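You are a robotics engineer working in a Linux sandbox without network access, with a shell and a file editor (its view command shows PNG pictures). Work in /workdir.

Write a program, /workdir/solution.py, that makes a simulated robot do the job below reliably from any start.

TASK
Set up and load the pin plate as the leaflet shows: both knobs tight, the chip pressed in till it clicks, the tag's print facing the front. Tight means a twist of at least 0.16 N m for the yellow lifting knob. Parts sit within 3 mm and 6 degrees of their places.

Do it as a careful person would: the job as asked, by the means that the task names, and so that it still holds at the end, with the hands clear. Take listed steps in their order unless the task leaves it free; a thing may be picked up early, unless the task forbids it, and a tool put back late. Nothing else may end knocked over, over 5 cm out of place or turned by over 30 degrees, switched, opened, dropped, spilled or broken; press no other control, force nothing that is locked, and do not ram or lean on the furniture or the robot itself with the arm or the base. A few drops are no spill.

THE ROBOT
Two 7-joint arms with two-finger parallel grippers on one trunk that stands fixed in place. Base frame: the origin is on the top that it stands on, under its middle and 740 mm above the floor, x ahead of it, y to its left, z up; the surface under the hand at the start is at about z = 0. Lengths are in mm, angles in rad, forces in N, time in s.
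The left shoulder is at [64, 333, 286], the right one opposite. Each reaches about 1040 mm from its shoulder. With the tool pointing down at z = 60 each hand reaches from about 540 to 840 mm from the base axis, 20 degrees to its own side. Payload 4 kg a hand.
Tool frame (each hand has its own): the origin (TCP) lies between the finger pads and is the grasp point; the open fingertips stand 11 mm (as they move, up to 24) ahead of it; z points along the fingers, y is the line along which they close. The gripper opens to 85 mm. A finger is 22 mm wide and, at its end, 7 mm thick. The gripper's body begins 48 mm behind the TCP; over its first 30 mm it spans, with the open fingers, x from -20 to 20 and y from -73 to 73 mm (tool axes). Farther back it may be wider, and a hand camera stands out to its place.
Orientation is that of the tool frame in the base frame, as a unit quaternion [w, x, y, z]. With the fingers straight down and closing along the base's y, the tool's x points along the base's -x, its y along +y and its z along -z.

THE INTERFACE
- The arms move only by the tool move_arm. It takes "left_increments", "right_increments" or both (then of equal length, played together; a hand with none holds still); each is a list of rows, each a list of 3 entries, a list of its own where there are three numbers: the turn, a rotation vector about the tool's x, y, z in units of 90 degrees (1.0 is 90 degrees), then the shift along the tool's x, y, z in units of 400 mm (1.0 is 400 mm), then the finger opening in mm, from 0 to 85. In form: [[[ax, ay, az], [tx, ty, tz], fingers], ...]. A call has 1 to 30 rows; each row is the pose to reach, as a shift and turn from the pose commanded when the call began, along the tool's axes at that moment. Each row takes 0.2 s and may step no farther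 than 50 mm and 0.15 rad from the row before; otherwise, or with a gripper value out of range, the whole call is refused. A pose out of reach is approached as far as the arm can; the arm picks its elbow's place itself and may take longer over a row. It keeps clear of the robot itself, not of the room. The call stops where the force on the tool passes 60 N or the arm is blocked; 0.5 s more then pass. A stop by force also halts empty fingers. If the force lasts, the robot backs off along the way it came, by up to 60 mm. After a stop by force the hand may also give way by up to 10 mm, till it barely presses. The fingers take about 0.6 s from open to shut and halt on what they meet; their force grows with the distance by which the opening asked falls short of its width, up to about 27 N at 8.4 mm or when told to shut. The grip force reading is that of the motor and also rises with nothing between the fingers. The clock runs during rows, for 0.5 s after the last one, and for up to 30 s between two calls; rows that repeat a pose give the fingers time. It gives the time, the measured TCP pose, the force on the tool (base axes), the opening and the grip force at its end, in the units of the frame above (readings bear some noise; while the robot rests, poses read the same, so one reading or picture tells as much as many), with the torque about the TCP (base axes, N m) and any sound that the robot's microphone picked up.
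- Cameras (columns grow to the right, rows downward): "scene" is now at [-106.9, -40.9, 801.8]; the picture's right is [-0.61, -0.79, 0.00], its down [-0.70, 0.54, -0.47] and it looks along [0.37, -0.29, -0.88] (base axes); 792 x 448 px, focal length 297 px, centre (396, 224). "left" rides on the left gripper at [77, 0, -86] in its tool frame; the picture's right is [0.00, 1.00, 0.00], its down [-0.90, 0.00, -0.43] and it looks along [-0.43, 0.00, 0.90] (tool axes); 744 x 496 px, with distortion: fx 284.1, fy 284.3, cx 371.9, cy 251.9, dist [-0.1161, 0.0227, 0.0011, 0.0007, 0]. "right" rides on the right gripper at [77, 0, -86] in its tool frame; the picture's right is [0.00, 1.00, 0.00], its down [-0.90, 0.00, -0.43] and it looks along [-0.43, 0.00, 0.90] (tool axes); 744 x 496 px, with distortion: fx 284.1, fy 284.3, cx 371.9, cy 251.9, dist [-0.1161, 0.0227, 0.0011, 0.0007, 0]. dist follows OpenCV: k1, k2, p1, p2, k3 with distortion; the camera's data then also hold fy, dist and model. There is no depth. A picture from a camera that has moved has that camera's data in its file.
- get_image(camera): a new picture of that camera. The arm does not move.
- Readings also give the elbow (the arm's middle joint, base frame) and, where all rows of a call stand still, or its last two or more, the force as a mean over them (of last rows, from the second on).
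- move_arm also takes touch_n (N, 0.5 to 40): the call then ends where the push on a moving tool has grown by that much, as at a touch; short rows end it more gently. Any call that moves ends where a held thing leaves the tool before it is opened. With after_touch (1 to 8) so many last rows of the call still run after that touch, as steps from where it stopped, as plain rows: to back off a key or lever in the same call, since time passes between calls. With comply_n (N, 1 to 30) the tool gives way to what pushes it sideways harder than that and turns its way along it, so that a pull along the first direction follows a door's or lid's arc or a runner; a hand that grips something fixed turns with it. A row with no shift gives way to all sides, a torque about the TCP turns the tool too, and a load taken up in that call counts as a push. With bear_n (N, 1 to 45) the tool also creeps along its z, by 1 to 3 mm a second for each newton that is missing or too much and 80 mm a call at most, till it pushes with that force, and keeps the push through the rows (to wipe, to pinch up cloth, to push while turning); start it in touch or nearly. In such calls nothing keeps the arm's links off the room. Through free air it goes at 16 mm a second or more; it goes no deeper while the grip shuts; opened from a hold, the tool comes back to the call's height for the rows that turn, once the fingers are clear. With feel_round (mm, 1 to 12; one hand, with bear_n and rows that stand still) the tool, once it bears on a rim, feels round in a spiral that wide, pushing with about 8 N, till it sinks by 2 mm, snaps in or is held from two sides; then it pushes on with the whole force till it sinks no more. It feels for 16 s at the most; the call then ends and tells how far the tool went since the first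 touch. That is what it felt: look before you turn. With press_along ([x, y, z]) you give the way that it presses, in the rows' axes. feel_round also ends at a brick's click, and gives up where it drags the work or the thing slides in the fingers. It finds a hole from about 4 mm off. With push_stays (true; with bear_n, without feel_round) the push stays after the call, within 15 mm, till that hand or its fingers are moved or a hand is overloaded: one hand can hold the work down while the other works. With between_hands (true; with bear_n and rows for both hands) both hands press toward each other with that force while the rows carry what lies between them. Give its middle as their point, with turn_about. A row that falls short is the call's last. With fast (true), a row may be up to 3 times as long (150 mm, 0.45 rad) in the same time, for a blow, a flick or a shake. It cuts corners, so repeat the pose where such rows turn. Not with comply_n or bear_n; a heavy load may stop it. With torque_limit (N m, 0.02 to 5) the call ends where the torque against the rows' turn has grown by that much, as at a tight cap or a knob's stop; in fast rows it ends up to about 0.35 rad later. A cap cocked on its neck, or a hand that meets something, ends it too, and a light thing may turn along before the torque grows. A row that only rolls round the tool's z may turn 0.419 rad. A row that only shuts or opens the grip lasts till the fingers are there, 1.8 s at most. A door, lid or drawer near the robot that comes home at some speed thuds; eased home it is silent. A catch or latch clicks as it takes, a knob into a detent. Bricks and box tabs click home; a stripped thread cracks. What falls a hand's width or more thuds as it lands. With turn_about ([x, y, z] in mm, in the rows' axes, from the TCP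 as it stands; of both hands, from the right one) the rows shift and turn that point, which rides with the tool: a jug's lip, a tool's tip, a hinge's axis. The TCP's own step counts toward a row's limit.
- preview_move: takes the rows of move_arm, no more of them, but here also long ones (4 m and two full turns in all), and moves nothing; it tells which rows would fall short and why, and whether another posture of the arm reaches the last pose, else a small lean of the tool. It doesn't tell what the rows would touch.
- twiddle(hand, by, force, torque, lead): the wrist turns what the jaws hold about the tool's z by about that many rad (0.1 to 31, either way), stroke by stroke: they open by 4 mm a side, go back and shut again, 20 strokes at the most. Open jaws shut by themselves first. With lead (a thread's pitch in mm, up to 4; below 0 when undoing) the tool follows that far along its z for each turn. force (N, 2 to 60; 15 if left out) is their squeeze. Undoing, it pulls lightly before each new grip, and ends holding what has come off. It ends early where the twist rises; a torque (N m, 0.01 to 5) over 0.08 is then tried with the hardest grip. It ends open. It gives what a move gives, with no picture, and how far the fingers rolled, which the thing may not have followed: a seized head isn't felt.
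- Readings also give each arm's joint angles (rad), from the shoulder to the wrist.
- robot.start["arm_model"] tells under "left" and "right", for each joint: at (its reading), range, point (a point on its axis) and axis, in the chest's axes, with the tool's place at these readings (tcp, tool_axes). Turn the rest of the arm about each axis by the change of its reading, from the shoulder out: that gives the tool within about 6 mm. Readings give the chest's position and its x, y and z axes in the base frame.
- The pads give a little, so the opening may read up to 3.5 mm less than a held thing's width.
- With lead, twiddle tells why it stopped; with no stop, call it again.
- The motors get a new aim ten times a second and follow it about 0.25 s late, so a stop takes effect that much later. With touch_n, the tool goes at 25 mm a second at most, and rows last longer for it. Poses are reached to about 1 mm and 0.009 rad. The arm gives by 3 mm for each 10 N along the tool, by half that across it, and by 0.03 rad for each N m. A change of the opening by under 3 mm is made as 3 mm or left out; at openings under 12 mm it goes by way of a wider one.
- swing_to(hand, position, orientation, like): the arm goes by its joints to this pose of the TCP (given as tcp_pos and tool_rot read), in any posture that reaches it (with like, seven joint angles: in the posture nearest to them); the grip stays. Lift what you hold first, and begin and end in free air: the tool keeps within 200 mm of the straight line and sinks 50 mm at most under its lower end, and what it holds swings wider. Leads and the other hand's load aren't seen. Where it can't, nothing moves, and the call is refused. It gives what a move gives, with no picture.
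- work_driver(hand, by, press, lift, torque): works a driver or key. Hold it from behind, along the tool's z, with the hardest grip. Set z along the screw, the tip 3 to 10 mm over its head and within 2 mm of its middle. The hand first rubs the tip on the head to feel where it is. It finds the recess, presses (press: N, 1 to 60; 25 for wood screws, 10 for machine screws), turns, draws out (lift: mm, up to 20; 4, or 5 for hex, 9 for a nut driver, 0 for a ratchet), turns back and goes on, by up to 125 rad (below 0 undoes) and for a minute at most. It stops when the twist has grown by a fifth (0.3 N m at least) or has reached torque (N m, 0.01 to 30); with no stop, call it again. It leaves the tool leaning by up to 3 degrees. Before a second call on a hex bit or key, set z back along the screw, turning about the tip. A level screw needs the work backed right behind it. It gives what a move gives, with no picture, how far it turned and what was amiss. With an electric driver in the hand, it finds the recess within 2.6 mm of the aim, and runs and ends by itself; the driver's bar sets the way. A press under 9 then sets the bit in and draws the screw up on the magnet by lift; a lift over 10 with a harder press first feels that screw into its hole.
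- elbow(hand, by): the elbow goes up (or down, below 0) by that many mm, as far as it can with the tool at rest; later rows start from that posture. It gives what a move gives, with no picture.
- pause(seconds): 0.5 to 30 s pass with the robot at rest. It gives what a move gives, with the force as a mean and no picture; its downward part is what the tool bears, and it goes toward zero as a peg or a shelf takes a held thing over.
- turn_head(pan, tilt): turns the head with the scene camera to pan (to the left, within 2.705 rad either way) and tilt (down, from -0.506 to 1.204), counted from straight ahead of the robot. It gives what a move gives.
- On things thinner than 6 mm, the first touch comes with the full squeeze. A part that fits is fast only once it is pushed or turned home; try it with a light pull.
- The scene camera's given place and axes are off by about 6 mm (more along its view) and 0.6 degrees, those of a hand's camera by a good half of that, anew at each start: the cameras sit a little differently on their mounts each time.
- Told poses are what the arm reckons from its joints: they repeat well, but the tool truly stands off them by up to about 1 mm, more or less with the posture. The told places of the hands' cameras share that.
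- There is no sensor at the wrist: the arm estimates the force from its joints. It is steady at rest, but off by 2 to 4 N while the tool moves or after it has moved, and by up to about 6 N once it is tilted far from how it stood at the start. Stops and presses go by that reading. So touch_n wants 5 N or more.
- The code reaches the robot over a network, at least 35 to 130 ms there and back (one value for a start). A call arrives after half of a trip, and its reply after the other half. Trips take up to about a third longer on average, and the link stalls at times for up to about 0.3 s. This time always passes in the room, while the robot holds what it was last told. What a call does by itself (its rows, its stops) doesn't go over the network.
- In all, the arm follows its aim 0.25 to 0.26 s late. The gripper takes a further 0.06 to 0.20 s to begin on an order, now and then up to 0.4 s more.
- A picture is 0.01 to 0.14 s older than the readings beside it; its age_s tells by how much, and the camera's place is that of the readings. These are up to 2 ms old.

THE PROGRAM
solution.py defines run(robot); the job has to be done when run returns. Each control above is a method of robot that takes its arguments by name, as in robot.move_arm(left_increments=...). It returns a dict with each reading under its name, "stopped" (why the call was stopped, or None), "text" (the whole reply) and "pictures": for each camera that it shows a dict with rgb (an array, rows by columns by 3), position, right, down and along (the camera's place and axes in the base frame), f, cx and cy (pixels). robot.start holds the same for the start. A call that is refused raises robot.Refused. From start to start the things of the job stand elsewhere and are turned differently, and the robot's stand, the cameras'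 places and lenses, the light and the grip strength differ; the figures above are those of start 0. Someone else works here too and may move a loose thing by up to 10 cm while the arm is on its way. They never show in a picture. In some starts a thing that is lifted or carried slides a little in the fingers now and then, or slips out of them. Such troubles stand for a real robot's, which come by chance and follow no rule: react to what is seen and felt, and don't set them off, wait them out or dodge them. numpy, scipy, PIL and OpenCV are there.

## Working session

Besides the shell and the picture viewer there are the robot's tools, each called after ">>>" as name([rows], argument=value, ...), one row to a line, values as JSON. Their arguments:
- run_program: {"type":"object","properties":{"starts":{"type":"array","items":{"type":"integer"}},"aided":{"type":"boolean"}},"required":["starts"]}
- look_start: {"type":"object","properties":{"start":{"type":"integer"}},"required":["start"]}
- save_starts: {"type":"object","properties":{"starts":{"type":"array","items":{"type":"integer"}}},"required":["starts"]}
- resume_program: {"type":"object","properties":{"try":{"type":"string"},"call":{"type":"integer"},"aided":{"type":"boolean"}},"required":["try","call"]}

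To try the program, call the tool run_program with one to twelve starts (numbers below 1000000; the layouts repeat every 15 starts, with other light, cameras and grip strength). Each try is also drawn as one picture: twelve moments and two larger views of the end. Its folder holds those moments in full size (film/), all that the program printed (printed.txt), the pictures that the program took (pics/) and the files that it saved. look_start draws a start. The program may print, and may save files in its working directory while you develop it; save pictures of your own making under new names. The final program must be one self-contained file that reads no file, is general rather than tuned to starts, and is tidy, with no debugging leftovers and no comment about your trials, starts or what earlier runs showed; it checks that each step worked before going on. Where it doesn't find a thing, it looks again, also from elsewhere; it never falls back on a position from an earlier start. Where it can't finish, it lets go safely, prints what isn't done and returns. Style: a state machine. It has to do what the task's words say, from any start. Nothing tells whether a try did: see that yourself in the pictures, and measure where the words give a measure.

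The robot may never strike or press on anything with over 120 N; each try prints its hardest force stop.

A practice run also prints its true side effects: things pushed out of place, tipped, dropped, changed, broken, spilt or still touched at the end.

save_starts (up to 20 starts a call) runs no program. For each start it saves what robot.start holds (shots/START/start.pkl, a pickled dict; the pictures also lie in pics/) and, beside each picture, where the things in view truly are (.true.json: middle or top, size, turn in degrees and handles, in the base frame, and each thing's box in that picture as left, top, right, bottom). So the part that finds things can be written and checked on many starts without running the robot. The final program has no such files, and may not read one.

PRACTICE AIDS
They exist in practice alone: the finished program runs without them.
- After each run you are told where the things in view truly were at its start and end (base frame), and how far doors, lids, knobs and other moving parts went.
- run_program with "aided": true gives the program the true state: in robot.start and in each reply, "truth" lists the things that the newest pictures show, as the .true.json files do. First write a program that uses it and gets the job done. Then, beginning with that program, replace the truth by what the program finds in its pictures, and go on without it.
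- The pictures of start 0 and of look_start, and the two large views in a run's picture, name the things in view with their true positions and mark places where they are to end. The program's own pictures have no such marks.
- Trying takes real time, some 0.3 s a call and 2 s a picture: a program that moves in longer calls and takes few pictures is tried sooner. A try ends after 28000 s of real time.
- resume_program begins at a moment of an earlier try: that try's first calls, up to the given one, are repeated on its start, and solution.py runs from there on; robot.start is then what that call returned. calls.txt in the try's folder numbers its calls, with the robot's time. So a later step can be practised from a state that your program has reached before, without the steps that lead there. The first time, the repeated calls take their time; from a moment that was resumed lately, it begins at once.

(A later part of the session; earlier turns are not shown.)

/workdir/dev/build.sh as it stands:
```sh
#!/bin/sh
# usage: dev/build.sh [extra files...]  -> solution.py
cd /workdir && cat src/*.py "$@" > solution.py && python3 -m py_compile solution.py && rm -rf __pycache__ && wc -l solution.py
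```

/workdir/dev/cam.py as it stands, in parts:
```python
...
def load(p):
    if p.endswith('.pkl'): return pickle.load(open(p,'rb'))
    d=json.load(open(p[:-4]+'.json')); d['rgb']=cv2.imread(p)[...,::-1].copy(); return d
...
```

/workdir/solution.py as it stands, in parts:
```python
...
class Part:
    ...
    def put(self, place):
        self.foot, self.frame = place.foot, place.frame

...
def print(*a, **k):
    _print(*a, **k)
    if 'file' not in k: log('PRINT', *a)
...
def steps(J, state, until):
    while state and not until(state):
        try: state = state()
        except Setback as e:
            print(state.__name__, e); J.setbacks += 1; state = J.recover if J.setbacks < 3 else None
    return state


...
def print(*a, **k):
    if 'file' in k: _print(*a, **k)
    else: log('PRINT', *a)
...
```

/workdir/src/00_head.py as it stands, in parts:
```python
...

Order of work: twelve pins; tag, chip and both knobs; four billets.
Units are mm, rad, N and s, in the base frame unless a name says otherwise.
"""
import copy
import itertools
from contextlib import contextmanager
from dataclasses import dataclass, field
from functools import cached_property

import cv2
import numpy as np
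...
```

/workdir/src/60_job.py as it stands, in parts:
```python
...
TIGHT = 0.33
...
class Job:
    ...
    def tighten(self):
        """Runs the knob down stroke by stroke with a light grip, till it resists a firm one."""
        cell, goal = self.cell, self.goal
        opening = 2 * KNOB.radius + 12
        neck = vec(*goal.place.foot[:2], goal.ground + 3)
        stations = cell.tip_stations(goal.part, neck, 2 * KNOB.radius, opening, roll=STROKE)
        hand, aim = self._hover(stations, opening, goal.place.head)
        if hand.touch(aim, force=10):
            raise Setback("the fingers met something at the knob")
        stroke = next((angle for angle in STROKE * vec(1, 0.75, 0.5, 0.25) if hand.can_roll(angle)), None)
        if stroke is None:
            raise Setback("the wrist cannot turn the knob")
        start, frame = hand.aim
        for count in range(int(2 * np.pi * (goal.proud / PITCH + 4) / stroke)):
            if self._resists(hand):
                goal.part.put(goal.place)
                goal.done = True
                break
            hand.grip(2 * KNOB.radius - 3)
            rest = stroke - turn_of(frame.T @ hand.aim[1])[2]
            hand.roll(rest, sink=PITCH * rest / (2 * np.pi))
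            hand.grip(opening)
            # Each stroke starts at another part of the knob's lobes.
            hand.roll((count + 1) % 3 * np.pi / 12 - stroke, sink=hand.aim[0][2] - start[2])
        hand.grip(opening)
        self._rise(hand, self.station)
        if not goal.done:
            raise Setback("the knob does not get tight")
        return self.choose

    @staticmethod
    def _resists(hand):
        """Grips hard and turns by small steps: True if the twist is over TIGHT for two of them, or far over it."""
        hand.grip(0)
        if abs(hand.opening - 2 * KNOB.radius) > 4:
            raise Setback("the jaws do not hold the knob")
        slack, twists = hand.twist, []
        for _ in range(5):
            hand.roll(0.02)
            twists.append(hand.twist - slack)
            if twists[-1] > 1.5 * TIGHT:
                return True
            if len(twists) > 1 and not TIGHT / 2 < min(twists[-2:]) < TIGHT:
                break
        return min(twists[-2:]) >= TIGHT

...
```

```bash
cd /workdir; python3 - <<'EOF'
def sub(f,a,b):
    s=open(f).read();assert s.count(a)==1,(f,a,s.count(a));open(f,'w').write(s.replace(a,b))
f='src/60_job.py'
sub(f,"""            if self._resists(hand):
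                goal.part.put(goal.place)
""","""            twist = self._twist_held(hand)
            if twist >= TIGHT:
                print(f"A knob is tight: it holds against {twist:.2f} N m.")
                goal.part.put(goal.place)
""")
sub(f,'''    def _resists(hand):
        """Grips hard and turns by small steps: True if the twist is over TIGHT for two of them, or far over it."""
''','''    def _twist_held(hand):
        """Grips hard and turns by small steps. Gives the twist that lasts for two of them, or one far over TIGHT."""
''')
sub(f,"""                return True
            if len(twists) > 1""","""                return twists[-1]
            if len(twists) > 1""")
sub(f,"return min(twists[-2:]) >= TIGHT","return min(twists[-2:])")
EOF
dev/build.sh; python3 - <<'EOF'
import ast,re,collections
s=open('/workdir/solution.py').read();t=ast.parse(s)
defs=set()
for n in ast.walk(t):
    if isinstance(n,(ast.FunctionDef,ast.ClassDef)): defs.add(n.name)
    if isinstance(n,ast.Name) and isinstance(n.ctx,ast.Store): defs.add(n.id)
    if isinstance(n,ast.Attribute) and isinstance(n.ctx,ast.Store): defs.add(n.attr)
    if isinstance(n,ast.alias): defs.add(n.asname or n.name)
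print([d for d in defs if len(re.findall(r'\b%s\b'%d,s))<2], max(map(len,s.split('\n'))))
print([i for i,l in enumerate(s.split('\n')) if l.startswith('# ---') and s.split('\n')[i-1]!=''])
print(re.findall(r'(?i).*(?:trial|debug|truth|start \d|open\().*',s))
EOF
grep -n -B3 "^# -----" solution.py | grep -A3 -E "^[0-9]+-.+" | head -40
```

```text
2068 solution.py
[] 130
[1230]
[]
23-    """A step did not work out; the state machine looks again and retries."""
24-
25-
26:# ---------------------------------------------------------------- geometry
--
68-    return about(2, heading) @ about(1, -np.asarray(lean)) @ np.diag([1.0, -1.0, -1.0])
69-
70-
71:# ------------------------------------------------- the job, from the leaflet
--
285-    return places + [Goal(0, standing(TAG, plate, RACK_SLOT, RACK_SLOT_FLOOR), top)]
286-
287-
288:# -------------------------------------------------------------- kinematics
--
435-    return norm(points - a - t[..., None] * (b - a))
436-
437-
438:# ---------------------------------------------------------------- planning
--
559-    return 0.35 * change.max(-1) + 0.08 * change.sum(-1)
560-
561-
562:# ------------------------------------------------------------------ grasps
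--
614-    return grasps
615-
616-
617:# ------------------------------------------------------------------ motion
--
783-        return [(p[1], p[3], 70), (p[3], p[5], LINK_RADIUS), (p[5], p[6], 65), (p[6], p[7], 90), (camera, camera, 65)]
784-
785-
786:# ------------------------------------------------------------------ vision
--
878-    return found[np.argsort(-score[tuple(found.T)])]
879-
880-
881:# ------------------------------------------- finding the plate by its holes
--
```

```bash
cd /workdir; printf '\n\n' >> src/44_parts.py; python3 - <<'EOF'
def sub(f,a,b):
    s=open(f).read();assert s.count(a)==1,(f,a,s.count(a));open(f,'w').write(s.replace(a,b))
sub('src/00_head.py','''Order of work: twelve pins; tag, chip and both knobs; four billets.
''','''Order of work: twelve pins; tag, chip and both knobs; four billets.
The state machine is `Job`, at the end of this file:

    survey  -> choose, or leave once all is done
    choose  -> fetch -> lift -> carry -> seat (-> thread) -> release -> choose
    choose  -> press or tighten -> choose
    choose  -> survey after each step of the leaflet, or drag -> survey
    Setback -> recover -> carry, survey or leave

''')
EOF
dev/build.sh; sed -n 1,32p solution.py; sed -n 1234,1243p solution.py; cp solution.py dev/sol_036.py
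```

```text
2078 solution.py
"""Sets up and loads the pin plate as the leaflet shows.

Order of work: twelve pins; tag, chip and both knobs; four billets.
The state machine is `Job`, at the end of this file:

    survey  -> choose, or leave once all is done
    choose  -> fetch -> lift -> carry -> seat (-> thread) -> release -> choose
    choose  -> press or tighten -> choose
    choose  -> survey after each step of the leaflet, or drag -> survey
    Setback -> recover -> carry, survey or leave

Units are mm, rad, N and s, in the base frame unless a name says otherwise.
"""
import copy
import itertools
from contextlib import contextmanager
from dataclasses import dataclass, field
from functools import cached_property

import cv2
import numpy as np
from scipy.ndimage import gaussian_filter, label, map_coordinates, maximum_filter
from scipy.optimize import least_squares
from scipy.spatial.transform import Rotation

SIDES = ("right", "left")
UP = np.array([0.0, 0.0, 1.0])


class Setback(Exception):
    """A step did not work out; the state machine looks again and retries."""

    variants = [tag.moved(np.zeros(3), tag.frame @ turn_of(t)) for t in turns]
    scores = [lettering(variant, views, plate) for variant in variants]
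    if max(scores) > LEGIBLE:
        return variants[np.argmax(scores)]
    return variants[4] if tag.frame[2, 0] > 0.8 else tag


# ------------------------------------------------ the bench and the leaflet

MAP_STEP = 2.0
```

>>> run_program(starts=[93,94,96,97,98,99,100,101,102,103,104,105])

```text
start 93: the program ran to its end; ended at 1249 s after 696 calls; force stops 0; side effects: none; picture: runs/036_start93/film.png
truly, at the start (base frame, mm): nest pin middle [286.0, -668.0, 25.0], turned 90.0 degrees; nest pin middle [286.0, -632.0, 25.0], turned 90.0 degrees; nest pin middle [250.0, -668.0, 25.0], turned 90.0 degrees; nest pin middle [286.0, -148.0, 25.0], turned 90.0 degrees; nest pin middle [286.0, -112.0, 25.0], turned 90.0 degrees; nest pin middle [250.0, -148.0, 25.0], turned 90.0 degrees; nest pin middle [250.0, -632.0, 25.0], turned 90.0 degrees; nest pin middle [214.0, -668.0, 25.0], turned 90.0 degrees; nest pin middle [214.0, -632.0, 25.0], turned 90.0 degrees; nest pin middle [250.0, -112.0, 25.0], turned 90.0 degrees; nest pin middle [214.0, -148.0, 25.0], turned 90.0 degrees; nest pin middle [214.0, -112.0, 25.0], turned 90.0 degrees; brass billet middle [4.0, -665.0, 30.0], turned -39.0 degrees; aluminium billet middle [251.0, 5.0, 30.0], turned 170.0 degrees; aluminium billet middle [142.0, -773.0, 30.0], turned 99.0 degrees; brass billet middle [76.0, -226.0, 30.0], turned -35.0 degrees
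truly, at the end (base frame, mm): nest pin middle [165.0, -318.0, 29.0], turned 60.0 degrees; nest pin middle [131.0, -338.0, 29.0], turned 60.0 degrees; nest pin middle [140.0, -417.0, 29.0], turned 60.0 degrees; nest pin middle [275.0, -338.0, 29.0], turned 105.0 degrees; nest pin middle [223.0, -442.0, 29.0], turned 90.0 degrees; nest pin middle [232.0, -313.0, 29.0], turned 89.0 degrees; nest pin middle [166.0, -358.0, 29.0], turned 15.0 degrees; nest pin middle [183.0, -442.0, 29.0], turned 61.0 degrees; nest pin middle [140.0, -467.0, 29.0], turned 60.0 degrees; nest pin middle [232.0, -363.0, 29.0], turned 135.0 degrees; nest pin middle [257.0, -461.0, 29.0], turned 15.0 degrees; brass billet middle [247.0, -441.0, 50.0], turned -39.0 degrees; aluminium billet middle [155.0, -442.0, 50.0], turned -146.0 degrees; aluminium billet middle [247.0, -338.0, 50.0], turned -156.0 degrees; brass billet middle [155.0, -338.0, 50.0], turned -21.0 degrees; green order tag middle [132.0, -512.0, 31.0], turned 90.0 degrees
A knob is tight: it holds against 0.68 N m.
A knob is tight: it holds against 0.33 N m.
The pin plate is set up and loaded.

start 94: the program ran to its end; ended at 1338 s after 746 calls; force stops 0; side effects: none; picture: runs/036_start94/film.png
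truly, at the start (base frame, mm): nest pin middle [286.0, -668.0, 25.0], turned 90.0 degrees; nest pin middle [286.0, -632.0, 25.0], turned 90.0 degrees; nest pin middle [250.0, -668.0, 25.0], turned 90.0 degrees; nest pin middle [286.0, -148.0, 25.0], turned 90.0 degrees; nest pin middle [286.0, -112.0, 25.0], turned 90.0 degrees; nest pin middle [250.0, -148.0, 25.0], turned 90.0 degrees; nest pin middle [250.0, -632.0, 25.0], turned 90.0 degrees; nest pin middle [214.0, -668.0, 25.0], turned 90.0 degrees; nest pin middle [214.0, -632.0, 25.0], turned 90.0 degrees; nest pin middle [250.0, -112.0, 25.0], turned 90.0 degrees; nest pin middle [214.0, -148.0, 25.0], turned 90.0 degrees; nest pin middle [214.0, -112.0, 25.0], turned 90.0 degrees; brass billet middle [279.0, -774.0, 30.0], turned 66.0 degrees; aluminium billet middle [357.0, -246.0, 30.0], turned -49.0 degrees; aluminium billet middle [363.0, -687.0, 30.0], turned -43.0 degrees; brass billet middle [332.0, -57.0, 30.0], turned -56.0 degrees
truly, at the end (base frame, mm): nest pin middle [140.0, -467.0, 29.0], turned 43.0 degrees; nest pin middle [131.0, -338.0, 29.0], turned 60.0 degrees; nest pin middle [257.0, -422.0, 29.0], turned 105.0 degrees; nest pin middle [165.0, -357.0, 29.0], turned 105.0 degrees; nest pin middle [165.0, -318.0, 29.0], turned 91.0 degrees; nest pin middle [140.0, -417.0, 29.0], turned 150.0 degrees; nest pin middle [275.0, -338.0, 29.0], turned 165.0 degrees; nest pin middle [257.0, -461.0, 29.0], turned 75.0 degrees; nest pin middle [223.0, -442.0, 29.0], turned 105.0 degrees; nest pin middle [183.0, -442.0, 29.0], turned 135.0 degrees; nest pin middle [232.0, -363.0, 29.0], turned 76.0 degrees; nest pin middle [231.0, -313.0, 29.0], turned 90.0 degrees; brass billet middle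 [246.0, -441.0, 50.0], turned 65.0 degrees; aluminium billet middle [153.0, -443.0, 50.0], turned -34.0 degrees; aluminium billet middle [245.0, -337.0, 50.0], turned 17.0 degrees; brass billet middle [154.0, -338.0, 50.0], turned -56.0 degrees
A knob is tight: it holds against 0.62 N m.
fetch: the chip is not where it was
A knob is tight: it holds against 0.97 N m.
The pin plate is set up and loaded.

start 96: the program ran to its end; ended at 1311 s after 739 calls; force stops 0; side effects: none; picture: runs/036_start96/film.png
truly, at the start (base frame, mm): nest pin middle [286.0, -668.0, 25.0], turned 90.0 degrees; nest pin middle [286.0, -632.0, 25.0], turned 90.0 degrees; nest pin middle [250.0, -668.0, 25.0], turned 90.0 degrees; nest pin middle [286.0, -148.0, 25.0], turned 90.0 degrees; nest pin middle [286.0, -112.0, 25.0], turned 90.0 degrees; nest pin middle [250.0, -148.0, 25.0], turned 90.0 degrees; nest pin middle [250.0, -632.0, 25.0], turned 90.0 degrees; nest pin middle [214.0, -668.0, 25.0], turned 90.0 degrees; nest pin middle [214.0, -632.0, 25.0], turned 90.0 degrees; nest pin middle [250.0, -112.0, 25.0], turned 90.0 degrees; nest pin middle [214.0, -148.0, 25.0], turned 90.0 degrees; nest pin middle [214.0, -112.0, 25.0], turned 90.0 degrees; brass billet middle [334.0, -534.0, 30.0], turned 38.0 degrees; aluminium billet middle [48.0, -204.0, 30.0], turned 142.0 degrees; aluminium billet middle [108.0, -724.0, 30.0], turned -1.0 degrees; brass billet middle [318.0, -292.0, 30.0], turned -83.0 degrees
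truly, at the end (base frame, mm): nest pin middle [258.0, -422.0, 29.0], turned 106.0 degrees; nest pin middle [275.0, -338.0, 29.0], turned -166.0 degrees; nest pin middle [258.0, -462.0, 29.0], turned 75.0 degrees; nest pin middle [131.0, -338.0, 29.0], turned 134.0 degrees; nest pin middle [166.0, -318.0, 29.0], turned 105.0 degrees; nest pin middle [166.0, -358.0, 29.0], turned 136.0 degrees; nest pin middle [224.0, -442.0, 29.0], turned 105.0 degrees; nest pin middle [183.0, -442.0, 29.0], turned 60.0 degrees; nest pin middle [140.0, -467.0, 29.0], turned 89.0 degrees; nest pin middle [140.0, -417.0, 29.0], turned 120.0 degrees; nest pin middle [232.0, -313.0, 29.0], turned 90.0 degrees; nest pin middle [231.0, -363.0, 29.0], turned 135.0 degrees; brass billet middle [246.0, -441.0, 50.0], turned 39.0 degrees; aluminium billet middle [246.0, -338.0, 50.0], turned 172.0 degrees; aluminium billet middle [155.0, -442.0, 50.0], turned 59.0 degrees; brass billet middle [153.0, -339.0, 50.0], turned -98.0 degrees
A knob is tight: it holds against 0.55 N m.
fetch: the knob is not where it was
A knob is tight: it holds against 0.80 N m.
The pin plate is set up and loaded.

start 97: the program ran to its end; ended at 1525 s after 839 calls; force stops 0; side effects: none; picture: runs/036_start97/film.png
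truly, at the start (base frame, mm): nest pin middle [286.0, -668.0, 25.0], turned 90.0 degrees; nest pin middle [286.0, -632.0, 25.0], turned 90.0 degrees; nest pin middle [250.0, -668.0, 25.0], turned 90.0 degrees; nest pin middle [297.0, -197.0, 6.0], turned 177.0 degrees; nest pin middle [286.0, -112.0, 25.0], turned 90.0 degrees; nest pin middle [250.0, -148.0, 25.0], turned 90.0 degrees; nest pin middle [250.0, -632.0, 25.0], turned 90.0 degrees; nest pin middle [214.0, -668.0, 25.0], turned 90.0 degrees; nest pin middle [214.0, -632.0, 25.0], turned 90.0 degrees; nest pin middle [250.0, -112.0, 25.0], turned 90.0 degrees; nest pin middle [214.0, -148.0, 25.0], turned 90.0 degrees; nest pin middle [214.0, -112.0, 25.0], turned 90.0 degrees; brass billet middle [338.0, -772.0, 30.0], turned -149.0 degrees; aluminium billet middle [83.0, -237.0, 30.0], turned 19.0 degrees; aluminium billet middle [145.0, -812.0, 30.0], turned 19.0 degrees; brass billet middle [344.0, -230.0, 30.0], turned 98.0 degrees
truly, at the end (base frame, mm): nest pin middle [257.0, -462.0, 29.0], turned 75.0 degrees; nest pin middle [275.0, -338.0, 29.0], turned 170.0 degrees; nest pin middle [258.0, -422.0, 29.0], turned 119.0 degrees; nest pin middle [131.0, -338.0, 29.0], turned -7.0 degrees; nest pin middle [165.0, -318.0, 29.0], turned 105.0 degrees; nest pin middle [166.0, -358.0, 29.0], turned 135.0 degrees; nest pin middle [223.0, -442.0, 29.0], turned 105.0 degrees; nest pin middle [183.0, -442.0, 29.0], turned 60.0 degrees; nest pin middle [139.0, -467.0, 29.0], turned 91.0 degrees; nest pin middle [140.0, -417.0, 29.0], turned 120.0 degrees; nest pin middle [232.0, -313.0, 29.0], turned 90.0 degrees; nest pin middle [232.0, -363.0, 29.0], turned 135.0 degrees; brass billet middle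 [247.0, -443.0, 50.0], turned -119.0 degrees; aluminium billet middle [247.0, -338.0, 50.0], turned 30.0 degrees; aluminium billet middle [154.0, -442.0, 50.0], turned 109.0 degrees; brass billet middle [153.0, -338.0, 50.0], turned 98.0 degrees
carry: the right arm did not arrive: stopped (right hand): the held thing left the tool; the commanded pose is now the measured one
carry: the left arm did not arrive: stopped (left hand): the held thing left the tool; the commanded pose is now the measured one
A knob is tight: it holds against 0.43 N m.
A knob is tight: it holds against 0.46 N m.
The pin plate is set up and loaded.

start 98: the program ran to its end; ended at 1644 s after 824 calls; force stops 0; side effects: none; picture: runs/036_start98/film.png
truly, at the start (base frame, mm): nest pin middle [286.0, -768.0, 25.0], turned 90.0 degrees; nest pin middle [286.0, -732.0, 25.0], turned 90.0 degrees; nest pin middle [250.0, -768.0, 25.0], turned 90.0 degrees; nest pin middle [286.0, -248.0, 25.0], turned 90.0 degrees; nest pin middle [286.0, -212.0, 25.0], turned 90.0 degrees; nest pin middle [250.0, -248.0, 25.0], turned 90.0 degrees; nest pin middle [250.0, -732.0, 25.0], turned 90.0 degrees; nest pin middle [214.0, -768.0, 25.0], turned 90.0 degrees; nest pin middle [214.0, -732.0, 25.0], turned 90.0 degrees; nest pin middle [250.0, -212.0, 25.0], turned 90.0 degrees; nest pin middle [214.0, -248.0, 25.0], turned 90.0 degrees; nest pin middle [214.0, -212.0, 25.0], turned 90.0 degrees; brass billet middle [175.0, -835.0, 30.0], turned -33.0 degrees; aluminium billet middle [152.0, -130.0, 30.0], turned -4.0 degrees; aluminium billet middle [113.0, -692.0, 30.0], turned 136.0 degrees; brass billet middle [53.0, -424.0, 30.0], turned -47.0 degrees
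truly, at the end (base frame, mm): nest pin middle [166.0, -418.0, 29.0], turned 60.0 degrees; nest pin middle [131.0, -438.0, 29.0], turned 30.0 degrees; nest pin middle [231.0, -413.0, 29.0], turned 75.0 degrees; nest pin middle [275.0, -438.0, 29.0], turned 75.0 degrees; nest pin middle [183.0, -542.0, 29.0], turned 0.0 degrees; nest pin middle [139.0, -567.0, 29.0], turned 0.0 degrees; nest pin middle [166.0, -458.0, 29.0], turned 15.0 degrees; nest pin middle [232.0, -463.0, 29.0], turned 63.0 degrees; nest pin middle [223.0, -542.0, 29.0], turned 92.0 degrees; nest pin middle [257.0, -562.0, 29.0], turned -75.0 degrees; nest pin middle [257.0, -523.0, 29.0], turned 45.0 degrees; brass billet middle [153.0, -437.0, 50.0], turned 57.0 degrees; aluminium billet middle [154.0, -543.0, 50.0], turned -78.0 degrees; aluminium billet middle [245.0, -438.0, 50.0], turned 167.0 degrees; brass billet middle [245.0, -544.0, 50.0], turned -92.0 degrees; green order tag middle [132.0, -612.0, 31.0], turned 90.0 degrees
carry: the right arm did not arrive: stopped (right hand): the held thing left the tool; the commanded pose is now the measured one
fetch: the fingers met something at the pin
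A knob is tight: it holds against 0.54 N m.
A knob is tight: it holds against 0.33 N m.
The pin plate is set up and loaded.

start 99: the program ran to its end; ended at 1374 s after 747 calls; force stops 0; side effects: none; picture: runs/036_start99/film.png
truly, at the start (base frame, mm): nest pin middle [286.0, -768.0, 25.0], turned 90.0 degrees; nest pin middle [272.0, -686.0, 6.0], turned 5.0 degrees; nest pin middle [250.0, -768.0, 25.0], turned 90.0 degrees; nest pin middle [286.0, -248.0, 25.0], turned 90.0 degrees; nest pin middle [286.0, -212.0, 25.0], turned 90.0 degrees; nest pin middle [250.0, -248.0, 25.0], turned 90.0 degrees; nest pin middle [250.0, -732.0, 25.0], turned 90.0 degrees; nest pin middle [214.0, -768.0, 25.0], turned 90.0 degrees; nest pin middle [214.0, -732.0, 25.0], turned 90.0 degrees; nest pin middle [250.0, -212.0, 25.0], turned 90.0 degrees; nest pin middle [214.0, -248.0, 25.0], turned 90.0 degrees; nest pin middle [214.0, -212.0, 25.0], turned 90.0 degrees; brass billet middle [126.0, -668.0, 30.0], turned -34.0 degrees; aluminium billet middle [179.0, -92.0, 30.0], turned -88.0 degrees; aluminium billet middle [51.0, -595.0, 30.0], turned -115.0 degrees; brass billet middle [85.0, -518.0, 30.0], turned -42.0 degrees
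truly, at the end (base frame, mm): nest pin middle [165.0, -458.0, 29.0], turned 45.0 degrees; nest pin middle [131.0, -438.0, 29.0], turned 116.0 degrees; nest pin middle [182.0, -542.0, 29.0], turned 89.0 degrees; nest pin middle [165.0, -418.0, 29.0], turned 105.0 degrees; nest pin middle [231.0, -413.0, 29.0], turned 57.0 degrees; nest pin middle [139.0, -567.0, 29.0], turned 0.0 degrees; nest pin middle [231.0, -463.0, 29.0], turned 135.0 degrees; nest pin middle [275.0, -438.0, 29.0], turned 90.0 degrees; nest pin middle [223.0, -542.0, 29.0], turned 30.0 degrees; nest pin middle [257.0, -562.0, 29.0], turned 30.0 degrees; nest pin middle [257.0, -523.0, 29.0], turned 30.0 degrees; brass billet middle [153.0, -437.0, 50.0], turned -4.0 degrees; aluminium billet middle [153.0, -542.0, 50.0], turned -133.0 degrees; aluminium billet middle [245.0, -438.0, 50.0], turned -129.0 degrees; brass billet middle [245.0, -542.0, 50.0], turned -56.0 degrees; green order tag middle [132.0, -612.0, 31.0], turned 91.0 degrees
carry: the right arm did not arrive: stopped (right hand): the held thing left the tool; the commanded pose is now the measured one
A knob is tight: it holds against 0.35 N m.
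A knob is tight: it holds against 0.37 N m.
The pin plate is set up and loaded.

start 100: the program ran to its end; ended at 3552 s after 1788 calls; force stops 0; side effects: none; picture: runs/036_start100/film.png
truly, at the start (base frame, mm): nest pin middle [286.0, -668.0, 25.0], turned 90.0 degrees; nest pin middle [286.0, -632.0, 25.0], turned 90.0 degrees; nest pin middle [250.0, -668.0, 25.0], turned 90.0 degrees; nest pin middle [286.0, -148.0, 25.0], turned 90.0 degrees; nest pin middle [286.0, -112.0, 25.0], turned 90.0 degrees; nest pin middle [250.0, -148.0, 25.0], turned 90.0 degrees; nest pin middle [250.0, -632.0, 25.0], turned 90.0 degrees; nest pin middle [214.0, -668.0, 25.0], turned 90.0 degrees; nest pin middle [214.0, -632.0, 25.0], turned 90.0 degrees; nest pin middle [250.0, -112.0, 25.0], turned 90.0 degrees; nest pin middle [214.0, -148.0, 25.0], turned 90.0 degrees; nest pin middle [214.0, -112.0, 25.0], turned 90.0 degrees; brass billet middle [240.0, -770.0, 30.0], turned 57.0 degrees; aluminium billet middle [152.0, 74.0, 30.0], turned 45.0 degrees; aluminium billet middle [65.0, -418.0, 30.0], turned -79.0 degrees; brass billet middle [328.0, -21.0, 30.0], turned -21.0 degrees
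truly, at the end (base frame, mm): nest pin middle [166.0, -319.0, 29.0], turned 60.0 degrees; nest pin middle [131.0, -338.0, 29.0], turned 60.0 degrees; nest pin middle [139.0, -417.0, 29.0], turned 64.0 degrees; nest pin middle [275.0, -338.0, 29.0], turned 105.0 degrees; nest pin middle [223.0, -442.0, 29.0], turned 75.0 degrees; nest pin middle [231.0, -313.0, 29.0], turned 90.0 degrees; nest pin middle [165.0, -358.0, 29.0], turned 16.0 degrees; nest pin middle [182.0, -442.0, 29.0], turned 62.0 degrees; nest pin middle [140.0, -467.0, 29.0], turned 58.0 degrees; nest pin middle [231.0, -363.0, 29.0], turned 131.0 degrees; nest pin middle [257.0, -462.0, 29.0], turned 15.0 degrees; brass billet middle [245.0, -442.0, 50.0], turned 87.0 degrees; aluminium billet middle [246.0, -339.0, 50.0], turned 105.0 degrees; aluminium billet middle [151.0, -442.0, 50.0], turned -49.0 degrees; brass billet middle [153.0, -340.0, 50.0], turned -5.0 degrees; green order tag middle [132.0, -512.0, 31.0], turned 90.0 degrees
A knob is tight: it holds against 0.33 N m.
carry: the left arm did not arrive: stopped (left hand): the held thing left the tool; the commanded pose is now the measured one
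A knob is tight: it holds against 0.34 N m.
The pin plate is set up and loaded.

start 101: the program ran to its end; ended at 1234 s after 695 calls; force stops 0; side effects: none; picture: runs/036_start101/film.png
truly, at the start (base frame, mm): nest pin middle [286.0, -668.0, 25.0], turned 90.0 degrees; nest pin middle [286.0, -632.0, 25.0], turned 90.0 degrees; nest pin middle [250.0, -668.0, 25.0], turned 90.0 degrees; nest pin middle [286.0, -148.0, 25.0], turned 90.0 degrees; nest pin middle [286.0, -112.0, 25.0], turned 90.0 degrees; nest pin middle [250.0, -148.0, 25.0], turned 90.0 degrees; nest pin middle [250.0, -632.0, 25.0], turned 90.0 degrees; nest pin middle [214.0, -668.0, 25.0], turned 90.0 degrees; nest pin middle [214.0, -632.0, 25.0], turned 90.0 degrees; nest pin middle [250.0, -112.0, 25.0], turned 90.0 degrees; nest pin middle [214.0, -148.0, 25.0], turned 90.0 degrees; nest pin middle [214.0, -112.0, 25.0], turned 90.0 degrees; brass billet middle [162.0, -847.0, 30.0], turned 59.0 degrees; aluminium billet middle [298.0, 12.0, 30.0], turned 159.0 degrees; aluminium billet middle [61.0, -422.0, 30.0], turned 180.0 degrees; brass billet middle [332.0, -71.0, 30.0], turned 14.0 degrees
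truly, at the end (base frame, mm): nest pin middle [183.0, -442.0, 29.0], turned 58.0 degrees; nest pin middle [131.0, -338.0, 29.0], turned 56.0 degrees; nest pin middle [166.0, -358.0, 29.0], turned 90.0 degrees; nest pin middle [165.0, -318.0, 29.0], turned 90.0 degrees; nest pin middle [139.0, -417.0, 29.0], turned 149.0 degrees; nest pin middle [275.0, -338.0, 29.0], turned 165.0 degrees; nest pin middle [257.0, -462.0, 29.0], turned 75.0 degrees; nest pin middle [223.0, -442.0, 29.0], turned 105.0 degrees; nest pin middle [140.0, -467.0, 29.0], turned 135.0 degrees; nest pin middle [231.0, -313.0, 29.0], turned 90.0 degrees; nest pin middle [232.0, -363.0, 29.0], turned 135.0 degrees; brass billet middle [245.0, -442.0, 50.0], turned 104.0 degrees; aluminium billet middle [246.0, -338.0, 50.0], turned 174.0 degrees; aluminium billet middle [153.0, -441.0, 50.0], turned -150.0 degrees; brass billet middle [153.0, -339.0, 50.0], turned 14.0 degrees; green order tag middle [132.0, -512.0, 31.0], turned 90.0 degrees
A knob is tight: it holds against 0.54 N m.
A knob is tight: it holds against 0.72 N m.
The pin plate is set up and loaded.

start 102: the program ran to its end; ended at 2156 s after 1074 calls; force stops 0; side effects: none; picture: runs/036_start102/film.png
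truly, at the start (base frame, mm): nest pin middle [286.0, -668.0, 25.0], turned 90.0 degrees; nest pin middle [286.0, -632.0, 25.0], turned 90.0 degrees; nest pin middle [250.0, -668.0, 25.0], turned 90.0 degrees; nest pin middle [286.0, -148.0, 25.0], turned 90.0 degrees; nest pin middle [286.0, -112.0, 25.0], turned 90.0 degrees; nest pin middle [250.0, -148.0, 25.0], turned 90.0 degrees; nest pin middle [250.0, -632.0, 25.0], turned 90.0 degrees; nest pin middle [214.0, -668.0, 25.0], turned 90.0 degrees; nest pin middle [214.0, -632.0, 25.0], turned 90.0 degrees; nest pin middle [250.0, -112.0, 25.0], turned 90.0 degrees; nest pin middle [214.0, -148.0, 25.0], turned 90.0 degrees; nest pin middle [214.0, -112.0, 25.0], turned 90.0 degrees; brass billet middle [313.0, -446.0, 30.0], turned 135.0 degrees; aluminium billet middle [19.0, -201.0, 30.0], turned 104.0 degrees; aluminium billet middle [112.0, -781.0, 30.0], turned 96.0 degrees; brass billet middle [90.0, 72.0, 30.0], turned -115.0 degrees
truly, at the end (base frame, mm): nest pin middle [165.0, -318.0, 29.0], turned 60.0 degrees; nest pin middle [131.0, -338.0, 29.0], turned 55.0 degrees; nest pin middle [139.0, -417.0, 29.0], turned 57.0 degrees; nest pin middle [275.0, -338.0, 29.0], turned 122.0 degrees; nest pin middle [223.0, -442.0, 29.0], turned 91.0 degrees; nest pin middle [232.0, -313.0, 29.0], turned 90.0 degrees; nest pin middle [165.0, -358.0, 29.0], turned 0.0 degrees; nest pin middle [140.0, -467.0, 29.0], turned 110.0 degrees; nest pin middle [183.0, -442.0, 29.0], turned 60.0 degrees; nest pin middle [232.0, -363.0, 29.0], turned 136.0 degrees; nest pin middle [257.0, -462.0, 29.0], turned 5.0 degrees; brass billet middle [154.0, -339.0, 50.0], turned 89.0 degrees; aluminium billet middle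 [154.0, -443.0, 50.0], turned 149.0 degrees; aluminium billet middle [244.0, -338.0, 50.0], turned -161.0 degrees; brass billet middle [245.0, -442.0, 50.0], turned -98.0 degrees; green order tag middle [132.0, -512.0, 31.0], turned 90.0 degrees
lift: the right arm fell short: stopped in row 3 (right hand): the held thing left the tool; the commanded pose is now the measured one
carry: the right arm did not arrive: stopped (right hand): the held thing left the tool; the commanded pose is now the measured one
carry: the right arm did not arrive: stopped (right hand): the held thing left the tool; the commanded pose is now the measured one
fetch: the knob is not where it was
A knob is tight: it holds against 0.58 N m.
A knob is tight: it holds against 0.57 N m.
lift: the right arm fell short: stopped in row 4 (right hand): the held thing left the tool; the commanded pose is now the measured one
carry: the right arm did not arrive: stopped (right hand): the held thing left the tool; the commanded pose is now the measured one
The pin plate is set up and loaded.

start 103: the program ran to its end; ended at 1369 s after 779 calls; force stops 0; side effects: none; picture: runs/036_start103/film.png
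truly, at the start (base frame, mm): nest pin middle [286.0, -668.0, 25.0], turned 90.0 degrees; nest pin middle [286.0, -632.0, 25.0], turned 90.0 degrees; nest pin middle [250.0, -668.0, 25.0], turned 90.0 degrees; nest pin middle [286.0, -148.0, 25.0], turned 90.0 degrees; nest pin middle [286.0, -112.0, 25.0], turned 90.0 degrees; nest pin middle [250.0, -148.0, 25.0], turned 90.0 degrees; nest pin middle [250.0, -632.0, 25.0], turned 90.0 degrees; nest pin middle [214.0, -668.0, 25.0], turned 90.0 degrees; nest pin middle [214.0, -632.0, 25.0], turned 90.0 degrees; nest pin middle [250.0, -112.0, 25.0], turned 90.0 degrees; nest pin middle [214.0, -148.0, 25.0], turned 90.0 degrees; nest pin middle [214.0, -112.0, 25.0], turned 90.0 degrees; brass billet middle [344.0, -493.0, 30.0], turned 9.0 degrees; aluminium billet middle [253.0, -5.0, 30.0], turned -113.0 degrees; aluminium billet middle [257.0, -781.0, 30.0], turned -120.0 degrees; brass billet middle [160.0, 38.0, 30.0], turned 20.0 degrees
truly, at the end (base frame, mm): nest pin middle [166.0, -318.0, 29.0], turned 60.0 degrees; nest pin middle [131.0, -338.0, 29.0], turned 56.0 degrees; nest pin middle [139.0, -417.0, 29.0], turned 45.0 degrees; nest pin middle [275.0, -338.0, 29.0], turned 105.0 degrees; nest pin middle [223.0, -442.0, 29.0], turned 89.0 degrees; nest pin middle [231.0, -313.0, 29.0], turned 90.0 degrees; nest pin middle [166.0, -358.0, 29.0], turned 29.0 degrees; nest pin middle [139.0, -467.0, 29.0], turned 120.0 degrees; nest pin middle [183.0, -442.0, 29.0], turned 60.0 degrees; nest pin middle [232.0, -363.0, 29.0], turned 135.0 degrees; nest pin middle [257.0, -462.0, 29.0], turned 30.0 degrees; brass billet middle [246.0, -442.0, 50.0], turned 9.0 degrees; aluminium billet middle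 [154.0, -442.0, 50.0], turned -68.0 degrees; aluminium billet middle [246.0, -337.0, 50.0], turned 16.0 degrees; brass billet middle [154.0, -338.0, 50.0], turned -48.0 degrees; green order tag middle [132.0, -512.0, 31.0], turned 90.0 degrees
A knob is tight: it holds against 0.55 N m.
A knob is tight: it holds against 0.52 N m.
carry: the left arm did not arrive: stopped (left hand): the held thing left the tool; the commanded pose is now the measured one
The pin plate is set up and loaded.

start 104: the program ran to its end; ended at 1159 s after 679 calls; force stops 0; side effects: none; picture: runs/036_start104/film.png
truly, at the start (base frame, mm): nest pin middle [286.0, -668.0, 25.0], turned 90.0 degrees; nest pin middle [286.0, -632.0, 25.0], turned 90.0 degrees; nest pin middle [250.0, -668.0, 25.0], turned 90.0 degrees; nest pin middle [286.0, -148.0, 25.0], turned 90.0 degrees; nest pin middle [286.0, -112.0, 25.0], turned 90.0 degrees; nest pin middle [250.0, -148.0, 25.0], turned 90.0 degrees; nest pin middle [250.0, -632.0, 25.0], turned 90.0 degrees; nest pin middle [214.0, -668.0, 25.0], turned 90.0 degrees; nest pin middle [214.0, -632.0, 25.0], turned 90.0 degrees; nest pin middle [250.0, -112.0, 25.0], turned 90.0 degrees; nest pin middle [214.0, -148.0, 25.0], turned 90.0 degrees; nest pin middle [214.0, -112.0, 25.0], turned 90.0 degrees; brass billet middle [113.0, -749.0, 30.0], turned 77.0 degrees; aluminium billet middle [355.0, -196.0, 30.0], turned 8.0 degrees; aluminium billet middle [83.0, -565.0, 30.0], turned 160.0 degrees; brass billet middle [126.0, 37.0, 30.0], turned 121.0 degrees
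truly, at the end (base frame, mm): nest pin middle [165.0, -318.0, 29.0], turned 60.0 degrees; nest pin middle [131.0, -338.0, 29.0], turned 60.0 degrees; nest pin middle [139.0, -417.0, 29.0], turned 60.0 degrees; nest pin middle [275.0, -338.0, 29.0], turned 120.0 degrees; nest pin middle [223.0, -442.0, 29.0], turned 104.0 degrees; nest pin middle [257.0, -462.0, 29.0], turned 15.0 degrees; nest pin middle [165.0, -358.0, 29.0], turned 15.0 degrees; nest pin middle [183.0, -442.0, 29.0], turned 60.0 degrees; nest pin middle [140.0, -467.0, 29.0], turned 59.0 degrees; nest pin middle [257.0, -423.0, 29.0], turned 105.0 degrees; nest pin middle [232.0, -313.0, 29.0], turned 90.0 degrees; nest pin middle [232.0, -363.0, 29.0], turned 135.0 degrees; brass billet middle [246.0, -442.0, 50.0], turned 122.0 degrees; aluminium billet middle [246.0, -337.0, 50.0], turned 7.0 degrees; aluminium billet middle [154.0, -441.0, 50.0], turned 176.0 degrees; brass billet middle [153.0, -338.0, 50.0], turned -179.0 degrees
A knob is tight: it holds against 0.57 N m.
A knob is tight: it holds against 0.35 N m.
The pin plate is set up and loaded.

start 105: the program ran to its end; ended at 1358 s after 781 calls; force stops 0; side effects: none; picture: runs/036_start105/film.png
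truly, at the start (base frame, mm): nest pin middle [286.0, -668.0, 25.0], turned 90.0 degrees; nest pin middle [286.0, -632.0, 25.0], turned 90.0 degrees; nest pin middle [250.0, -668.0, 25.0], turned 90.0 degrees; nest pin middle [286.0, -148.0, 25.0], turned 90.0 degrees; nest pin middle [286.0, -112.0, 25.0], turned 90.0 degrees; nest pin middle [250.0, -148.0, 25.0], turned 90.0 degrees; nest pin middle [250.0, -632.0, 25.0], turned 90.0 degrees; nest pin middle [214.0, -668.0, 25.0], turned 90.0 degrees; nest pin middle [214.0, -632.0, 25.0], turned 90.0 degrees; nest pin middle [250.0, -112.0, 25.0], turned 90.0 degrees; nest pin middle [214.0, -148.0, 25.0], turned 90.0 degrees; nest pin middle [214.0, -112.0, 25.0], turned 90.0 degrees; brass billet middle [343.0, -739.0, 30.0], turned 109.0 degrees; aluminium billet middle [286.0, 40.0, 30.0], turned -28.0 degrees; aluminium billet middle [-38.0, -703.0, 30.0], turned 36.0 degrees; brass billet middle [344.0, -316.0, 30.0], turned 36.0 degrees
truly, at the end (base frame, mm): nest pin middle [166.0, -319.0, 29.0], turned 92.0 degrees; nest pin middle [131.0, -338.0, 29.0], turned 60.0 degrees; nest pin middle [140.0, -417.0, 29.0], turned 62.0 degrees; nest pin middle [275.0, -338.0, 29.0], turned 105.0 degrees; nest pin middle [223.0, -442.0, 29.0], turned 90.0 degrees; nest pin middle [232.0, -313.0, 29.0], turned 90.0 degrees; nest pin middle [165.0, -358.0, 29.0], turned 20.0 degrees; nest pin middle [183.0, -442.0, 29.0], turned 59.0 degrees; nest pin middle [139.0, -467.0, 29.0], turned 60.0 degrees; nest pin middle [232.0, -363.0, 29.0], turned 135.0 degrees; nest pin middle [258.0, -422.0, 29.0], turned 90.0 degrees; nest pin middle [257.0, -461.0, 29.0], turned 15.0 degrees; brass billet middle [247.0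, -441.0, 50.0], turned 139.0 degrees; aluminium billet middle [247.0, -339.0, 50.0], turned 3.0 degrees; aluminium billet middle [155.0, -442.0, 50.0], turned 81.0 degrees; brass billet middle [154.0, -339.0, 50.0], turned 6.0 degrees
A knob is tight: it holds against 0.34 N m.
A knob is tight: it holds against 0.52 N m.
The pin plate is set up and loaded.
```

```bash
cd /workdir; cat runs/036_start100/printed.txt; ls runs/036_start100/pics | head -5; cat runs/036_start100/pics/$(ls runs/036_start100/pics | grep json | sed -n 100p) | head -c 900; echo; python3 - <<'EOF'
import glob,json,re
fs=sorted(glob.glob('/workdir/runs/036_start100/pics/*_*.json'),key=lambda f:int(f.split('/')[-1].split('_')[0]))
out=[]
for f in fs:
    if 'true' in f: continue
    j=json.load(open(f));n=f.split('/')[-1][:-5]
    out.append('%s(%d,%d,%d)'%(n.replace('_right','r').replace('_left','l'),*j['position']))
print(len(out));print(' '.join(out[100:215]))
EOF
```

```text
A knob is tight: it holds against 0.33 N m.
carry: the left arm did not arrive: stopped (left hand): the held thing left the tool; the commanded pose is now the measured one
A knob is tight: it holds against 0.34 N m.
The pin plate is set up and loaded.
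000_left.json
000_left.png
000_right.json
000_right.png
000_scene.json
{"position": [129.5, -610.0, 153.5], "right": [-0.9999, 0.009, 0.0052], "down": [0.0102, 0.7159, 0.6981], "along": [0.0026, 0.6981, -0.716], "f": 284.1, "cx": 371.9, "cy": 251.9, "fy": 284.3, "dist": [-0.1161, 0.0227, 0.0011, 0.0007, 0], "model": "radial", "age_s": 0.101}
417
598r(130,-628,167) 604l(233,-221,207) 606l(232,-220,138) 613l(186,-264,207) 627l(186,-264,207) 632r(43,-694,200) 634r(43,-695,148) 642r(265,-560,200) 653r(160,-588,201) 657r(252,-467,191) 758r(80,-660,400) 760r(49,-571,380) 762r(339,-400,329) 764r(349,-230,330) 766r(328,-480,250) 769r(289,-700,389) 773l(130,-110,380) 775l(229,-280,299) 777l(309,-60,390) 781r(129,-611,195) 783r(129,-609,155) 790r(130,-631,160) 803r(129,-628,167) 806r(79,-661,400) 808r(49,-569,380) 810r(339,-401,329) 812r(349,-230,330) 814r(328,-480,250) 816r(289,-701,389) 820l(129,-110,380) 822l(230,-280,299) 824l(309,-60,389) 828r(129,-611,195) 830r(128,-608,155) 838r(131,-631,160) 850r(130,-628,165) 853r(80,-660,400) 855r(49,-571,380) 857r(339,-400,330) 859r(349,-230,329) 861r(329,-481,249) 863r(289,-700,389) 867l(130,-111,379) 869l(229,-280,299) 871l(309,-60,390) 876r(130,-611,196) 878r(129,-609,156) 885r(131,-630,160) 897r(129,-629,166) 900r(79,-660,399) 902r(49,-570,380) 904r(339,-401,329) 906r(349,-230,329) 908r(329,-480,249) 910r(289,-701,389) 914l(130,-110,380) 916l(229,-280,299) 918l(310,-60,390) 923r(129,-611,194) 925r(129,-609,154) 932r(130,-631,159) 944r(130,-631,162) 947r(80,-660,400) 949r(49,-570,380) 951r(339,-400,330) 953r(349,-230,329) 955r(329,-481,249) 957r(289,-701,389) 961l(129,-110,379) 963l(229,-280,300) 965l(308,-60,390) 970r(128,-611,193) 972r(127,-609,154) 979r(130,-630,160) 991r(130,-629,165) 994r(79,-661,399) 996r(49,-570,379) 998r(339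,-400,330) 1000r(349,-231,329) 1002r(329,-480,249) 1004r(288,-701,389) 1008l(130,-111,379) 1010l(230,-281,299) 1012l(309,-60,390) 1017r(130,-611,198) 1019r(129,-610,157) 1026r(129,-631,160) 1038r(130,-628,167) 1041r(80,-661,400) 1043r(49,-570,380) 1045r(339,-400,329) 1047r(349,-230,329) 1049r(328,-481,249) 1051r(289,-700,389) 1055l(130,-110,380) 1057l(229,-281,300) 1059l(309,-59,390) 1064r(128,-611,193) 1066r(129,-611,153) 1073r(130,-631,160) 1085r(131,-630,161) 1088r(79,-661,399) 1090r(50,-570,380) 1092r(339,-401,329) 1094r(348,-230,330) 1096r(329,-480,250) 1098r(288,-701,390) 1102l(130,-110,379) 1104l(229,-280,300) 1106l(309,-61,390) 1111r(131,-612,199) 1113r(130,-610,159) 1120r(130,-631,160) 1132r(130,-629,166) 1135r(79,-660,399)
```

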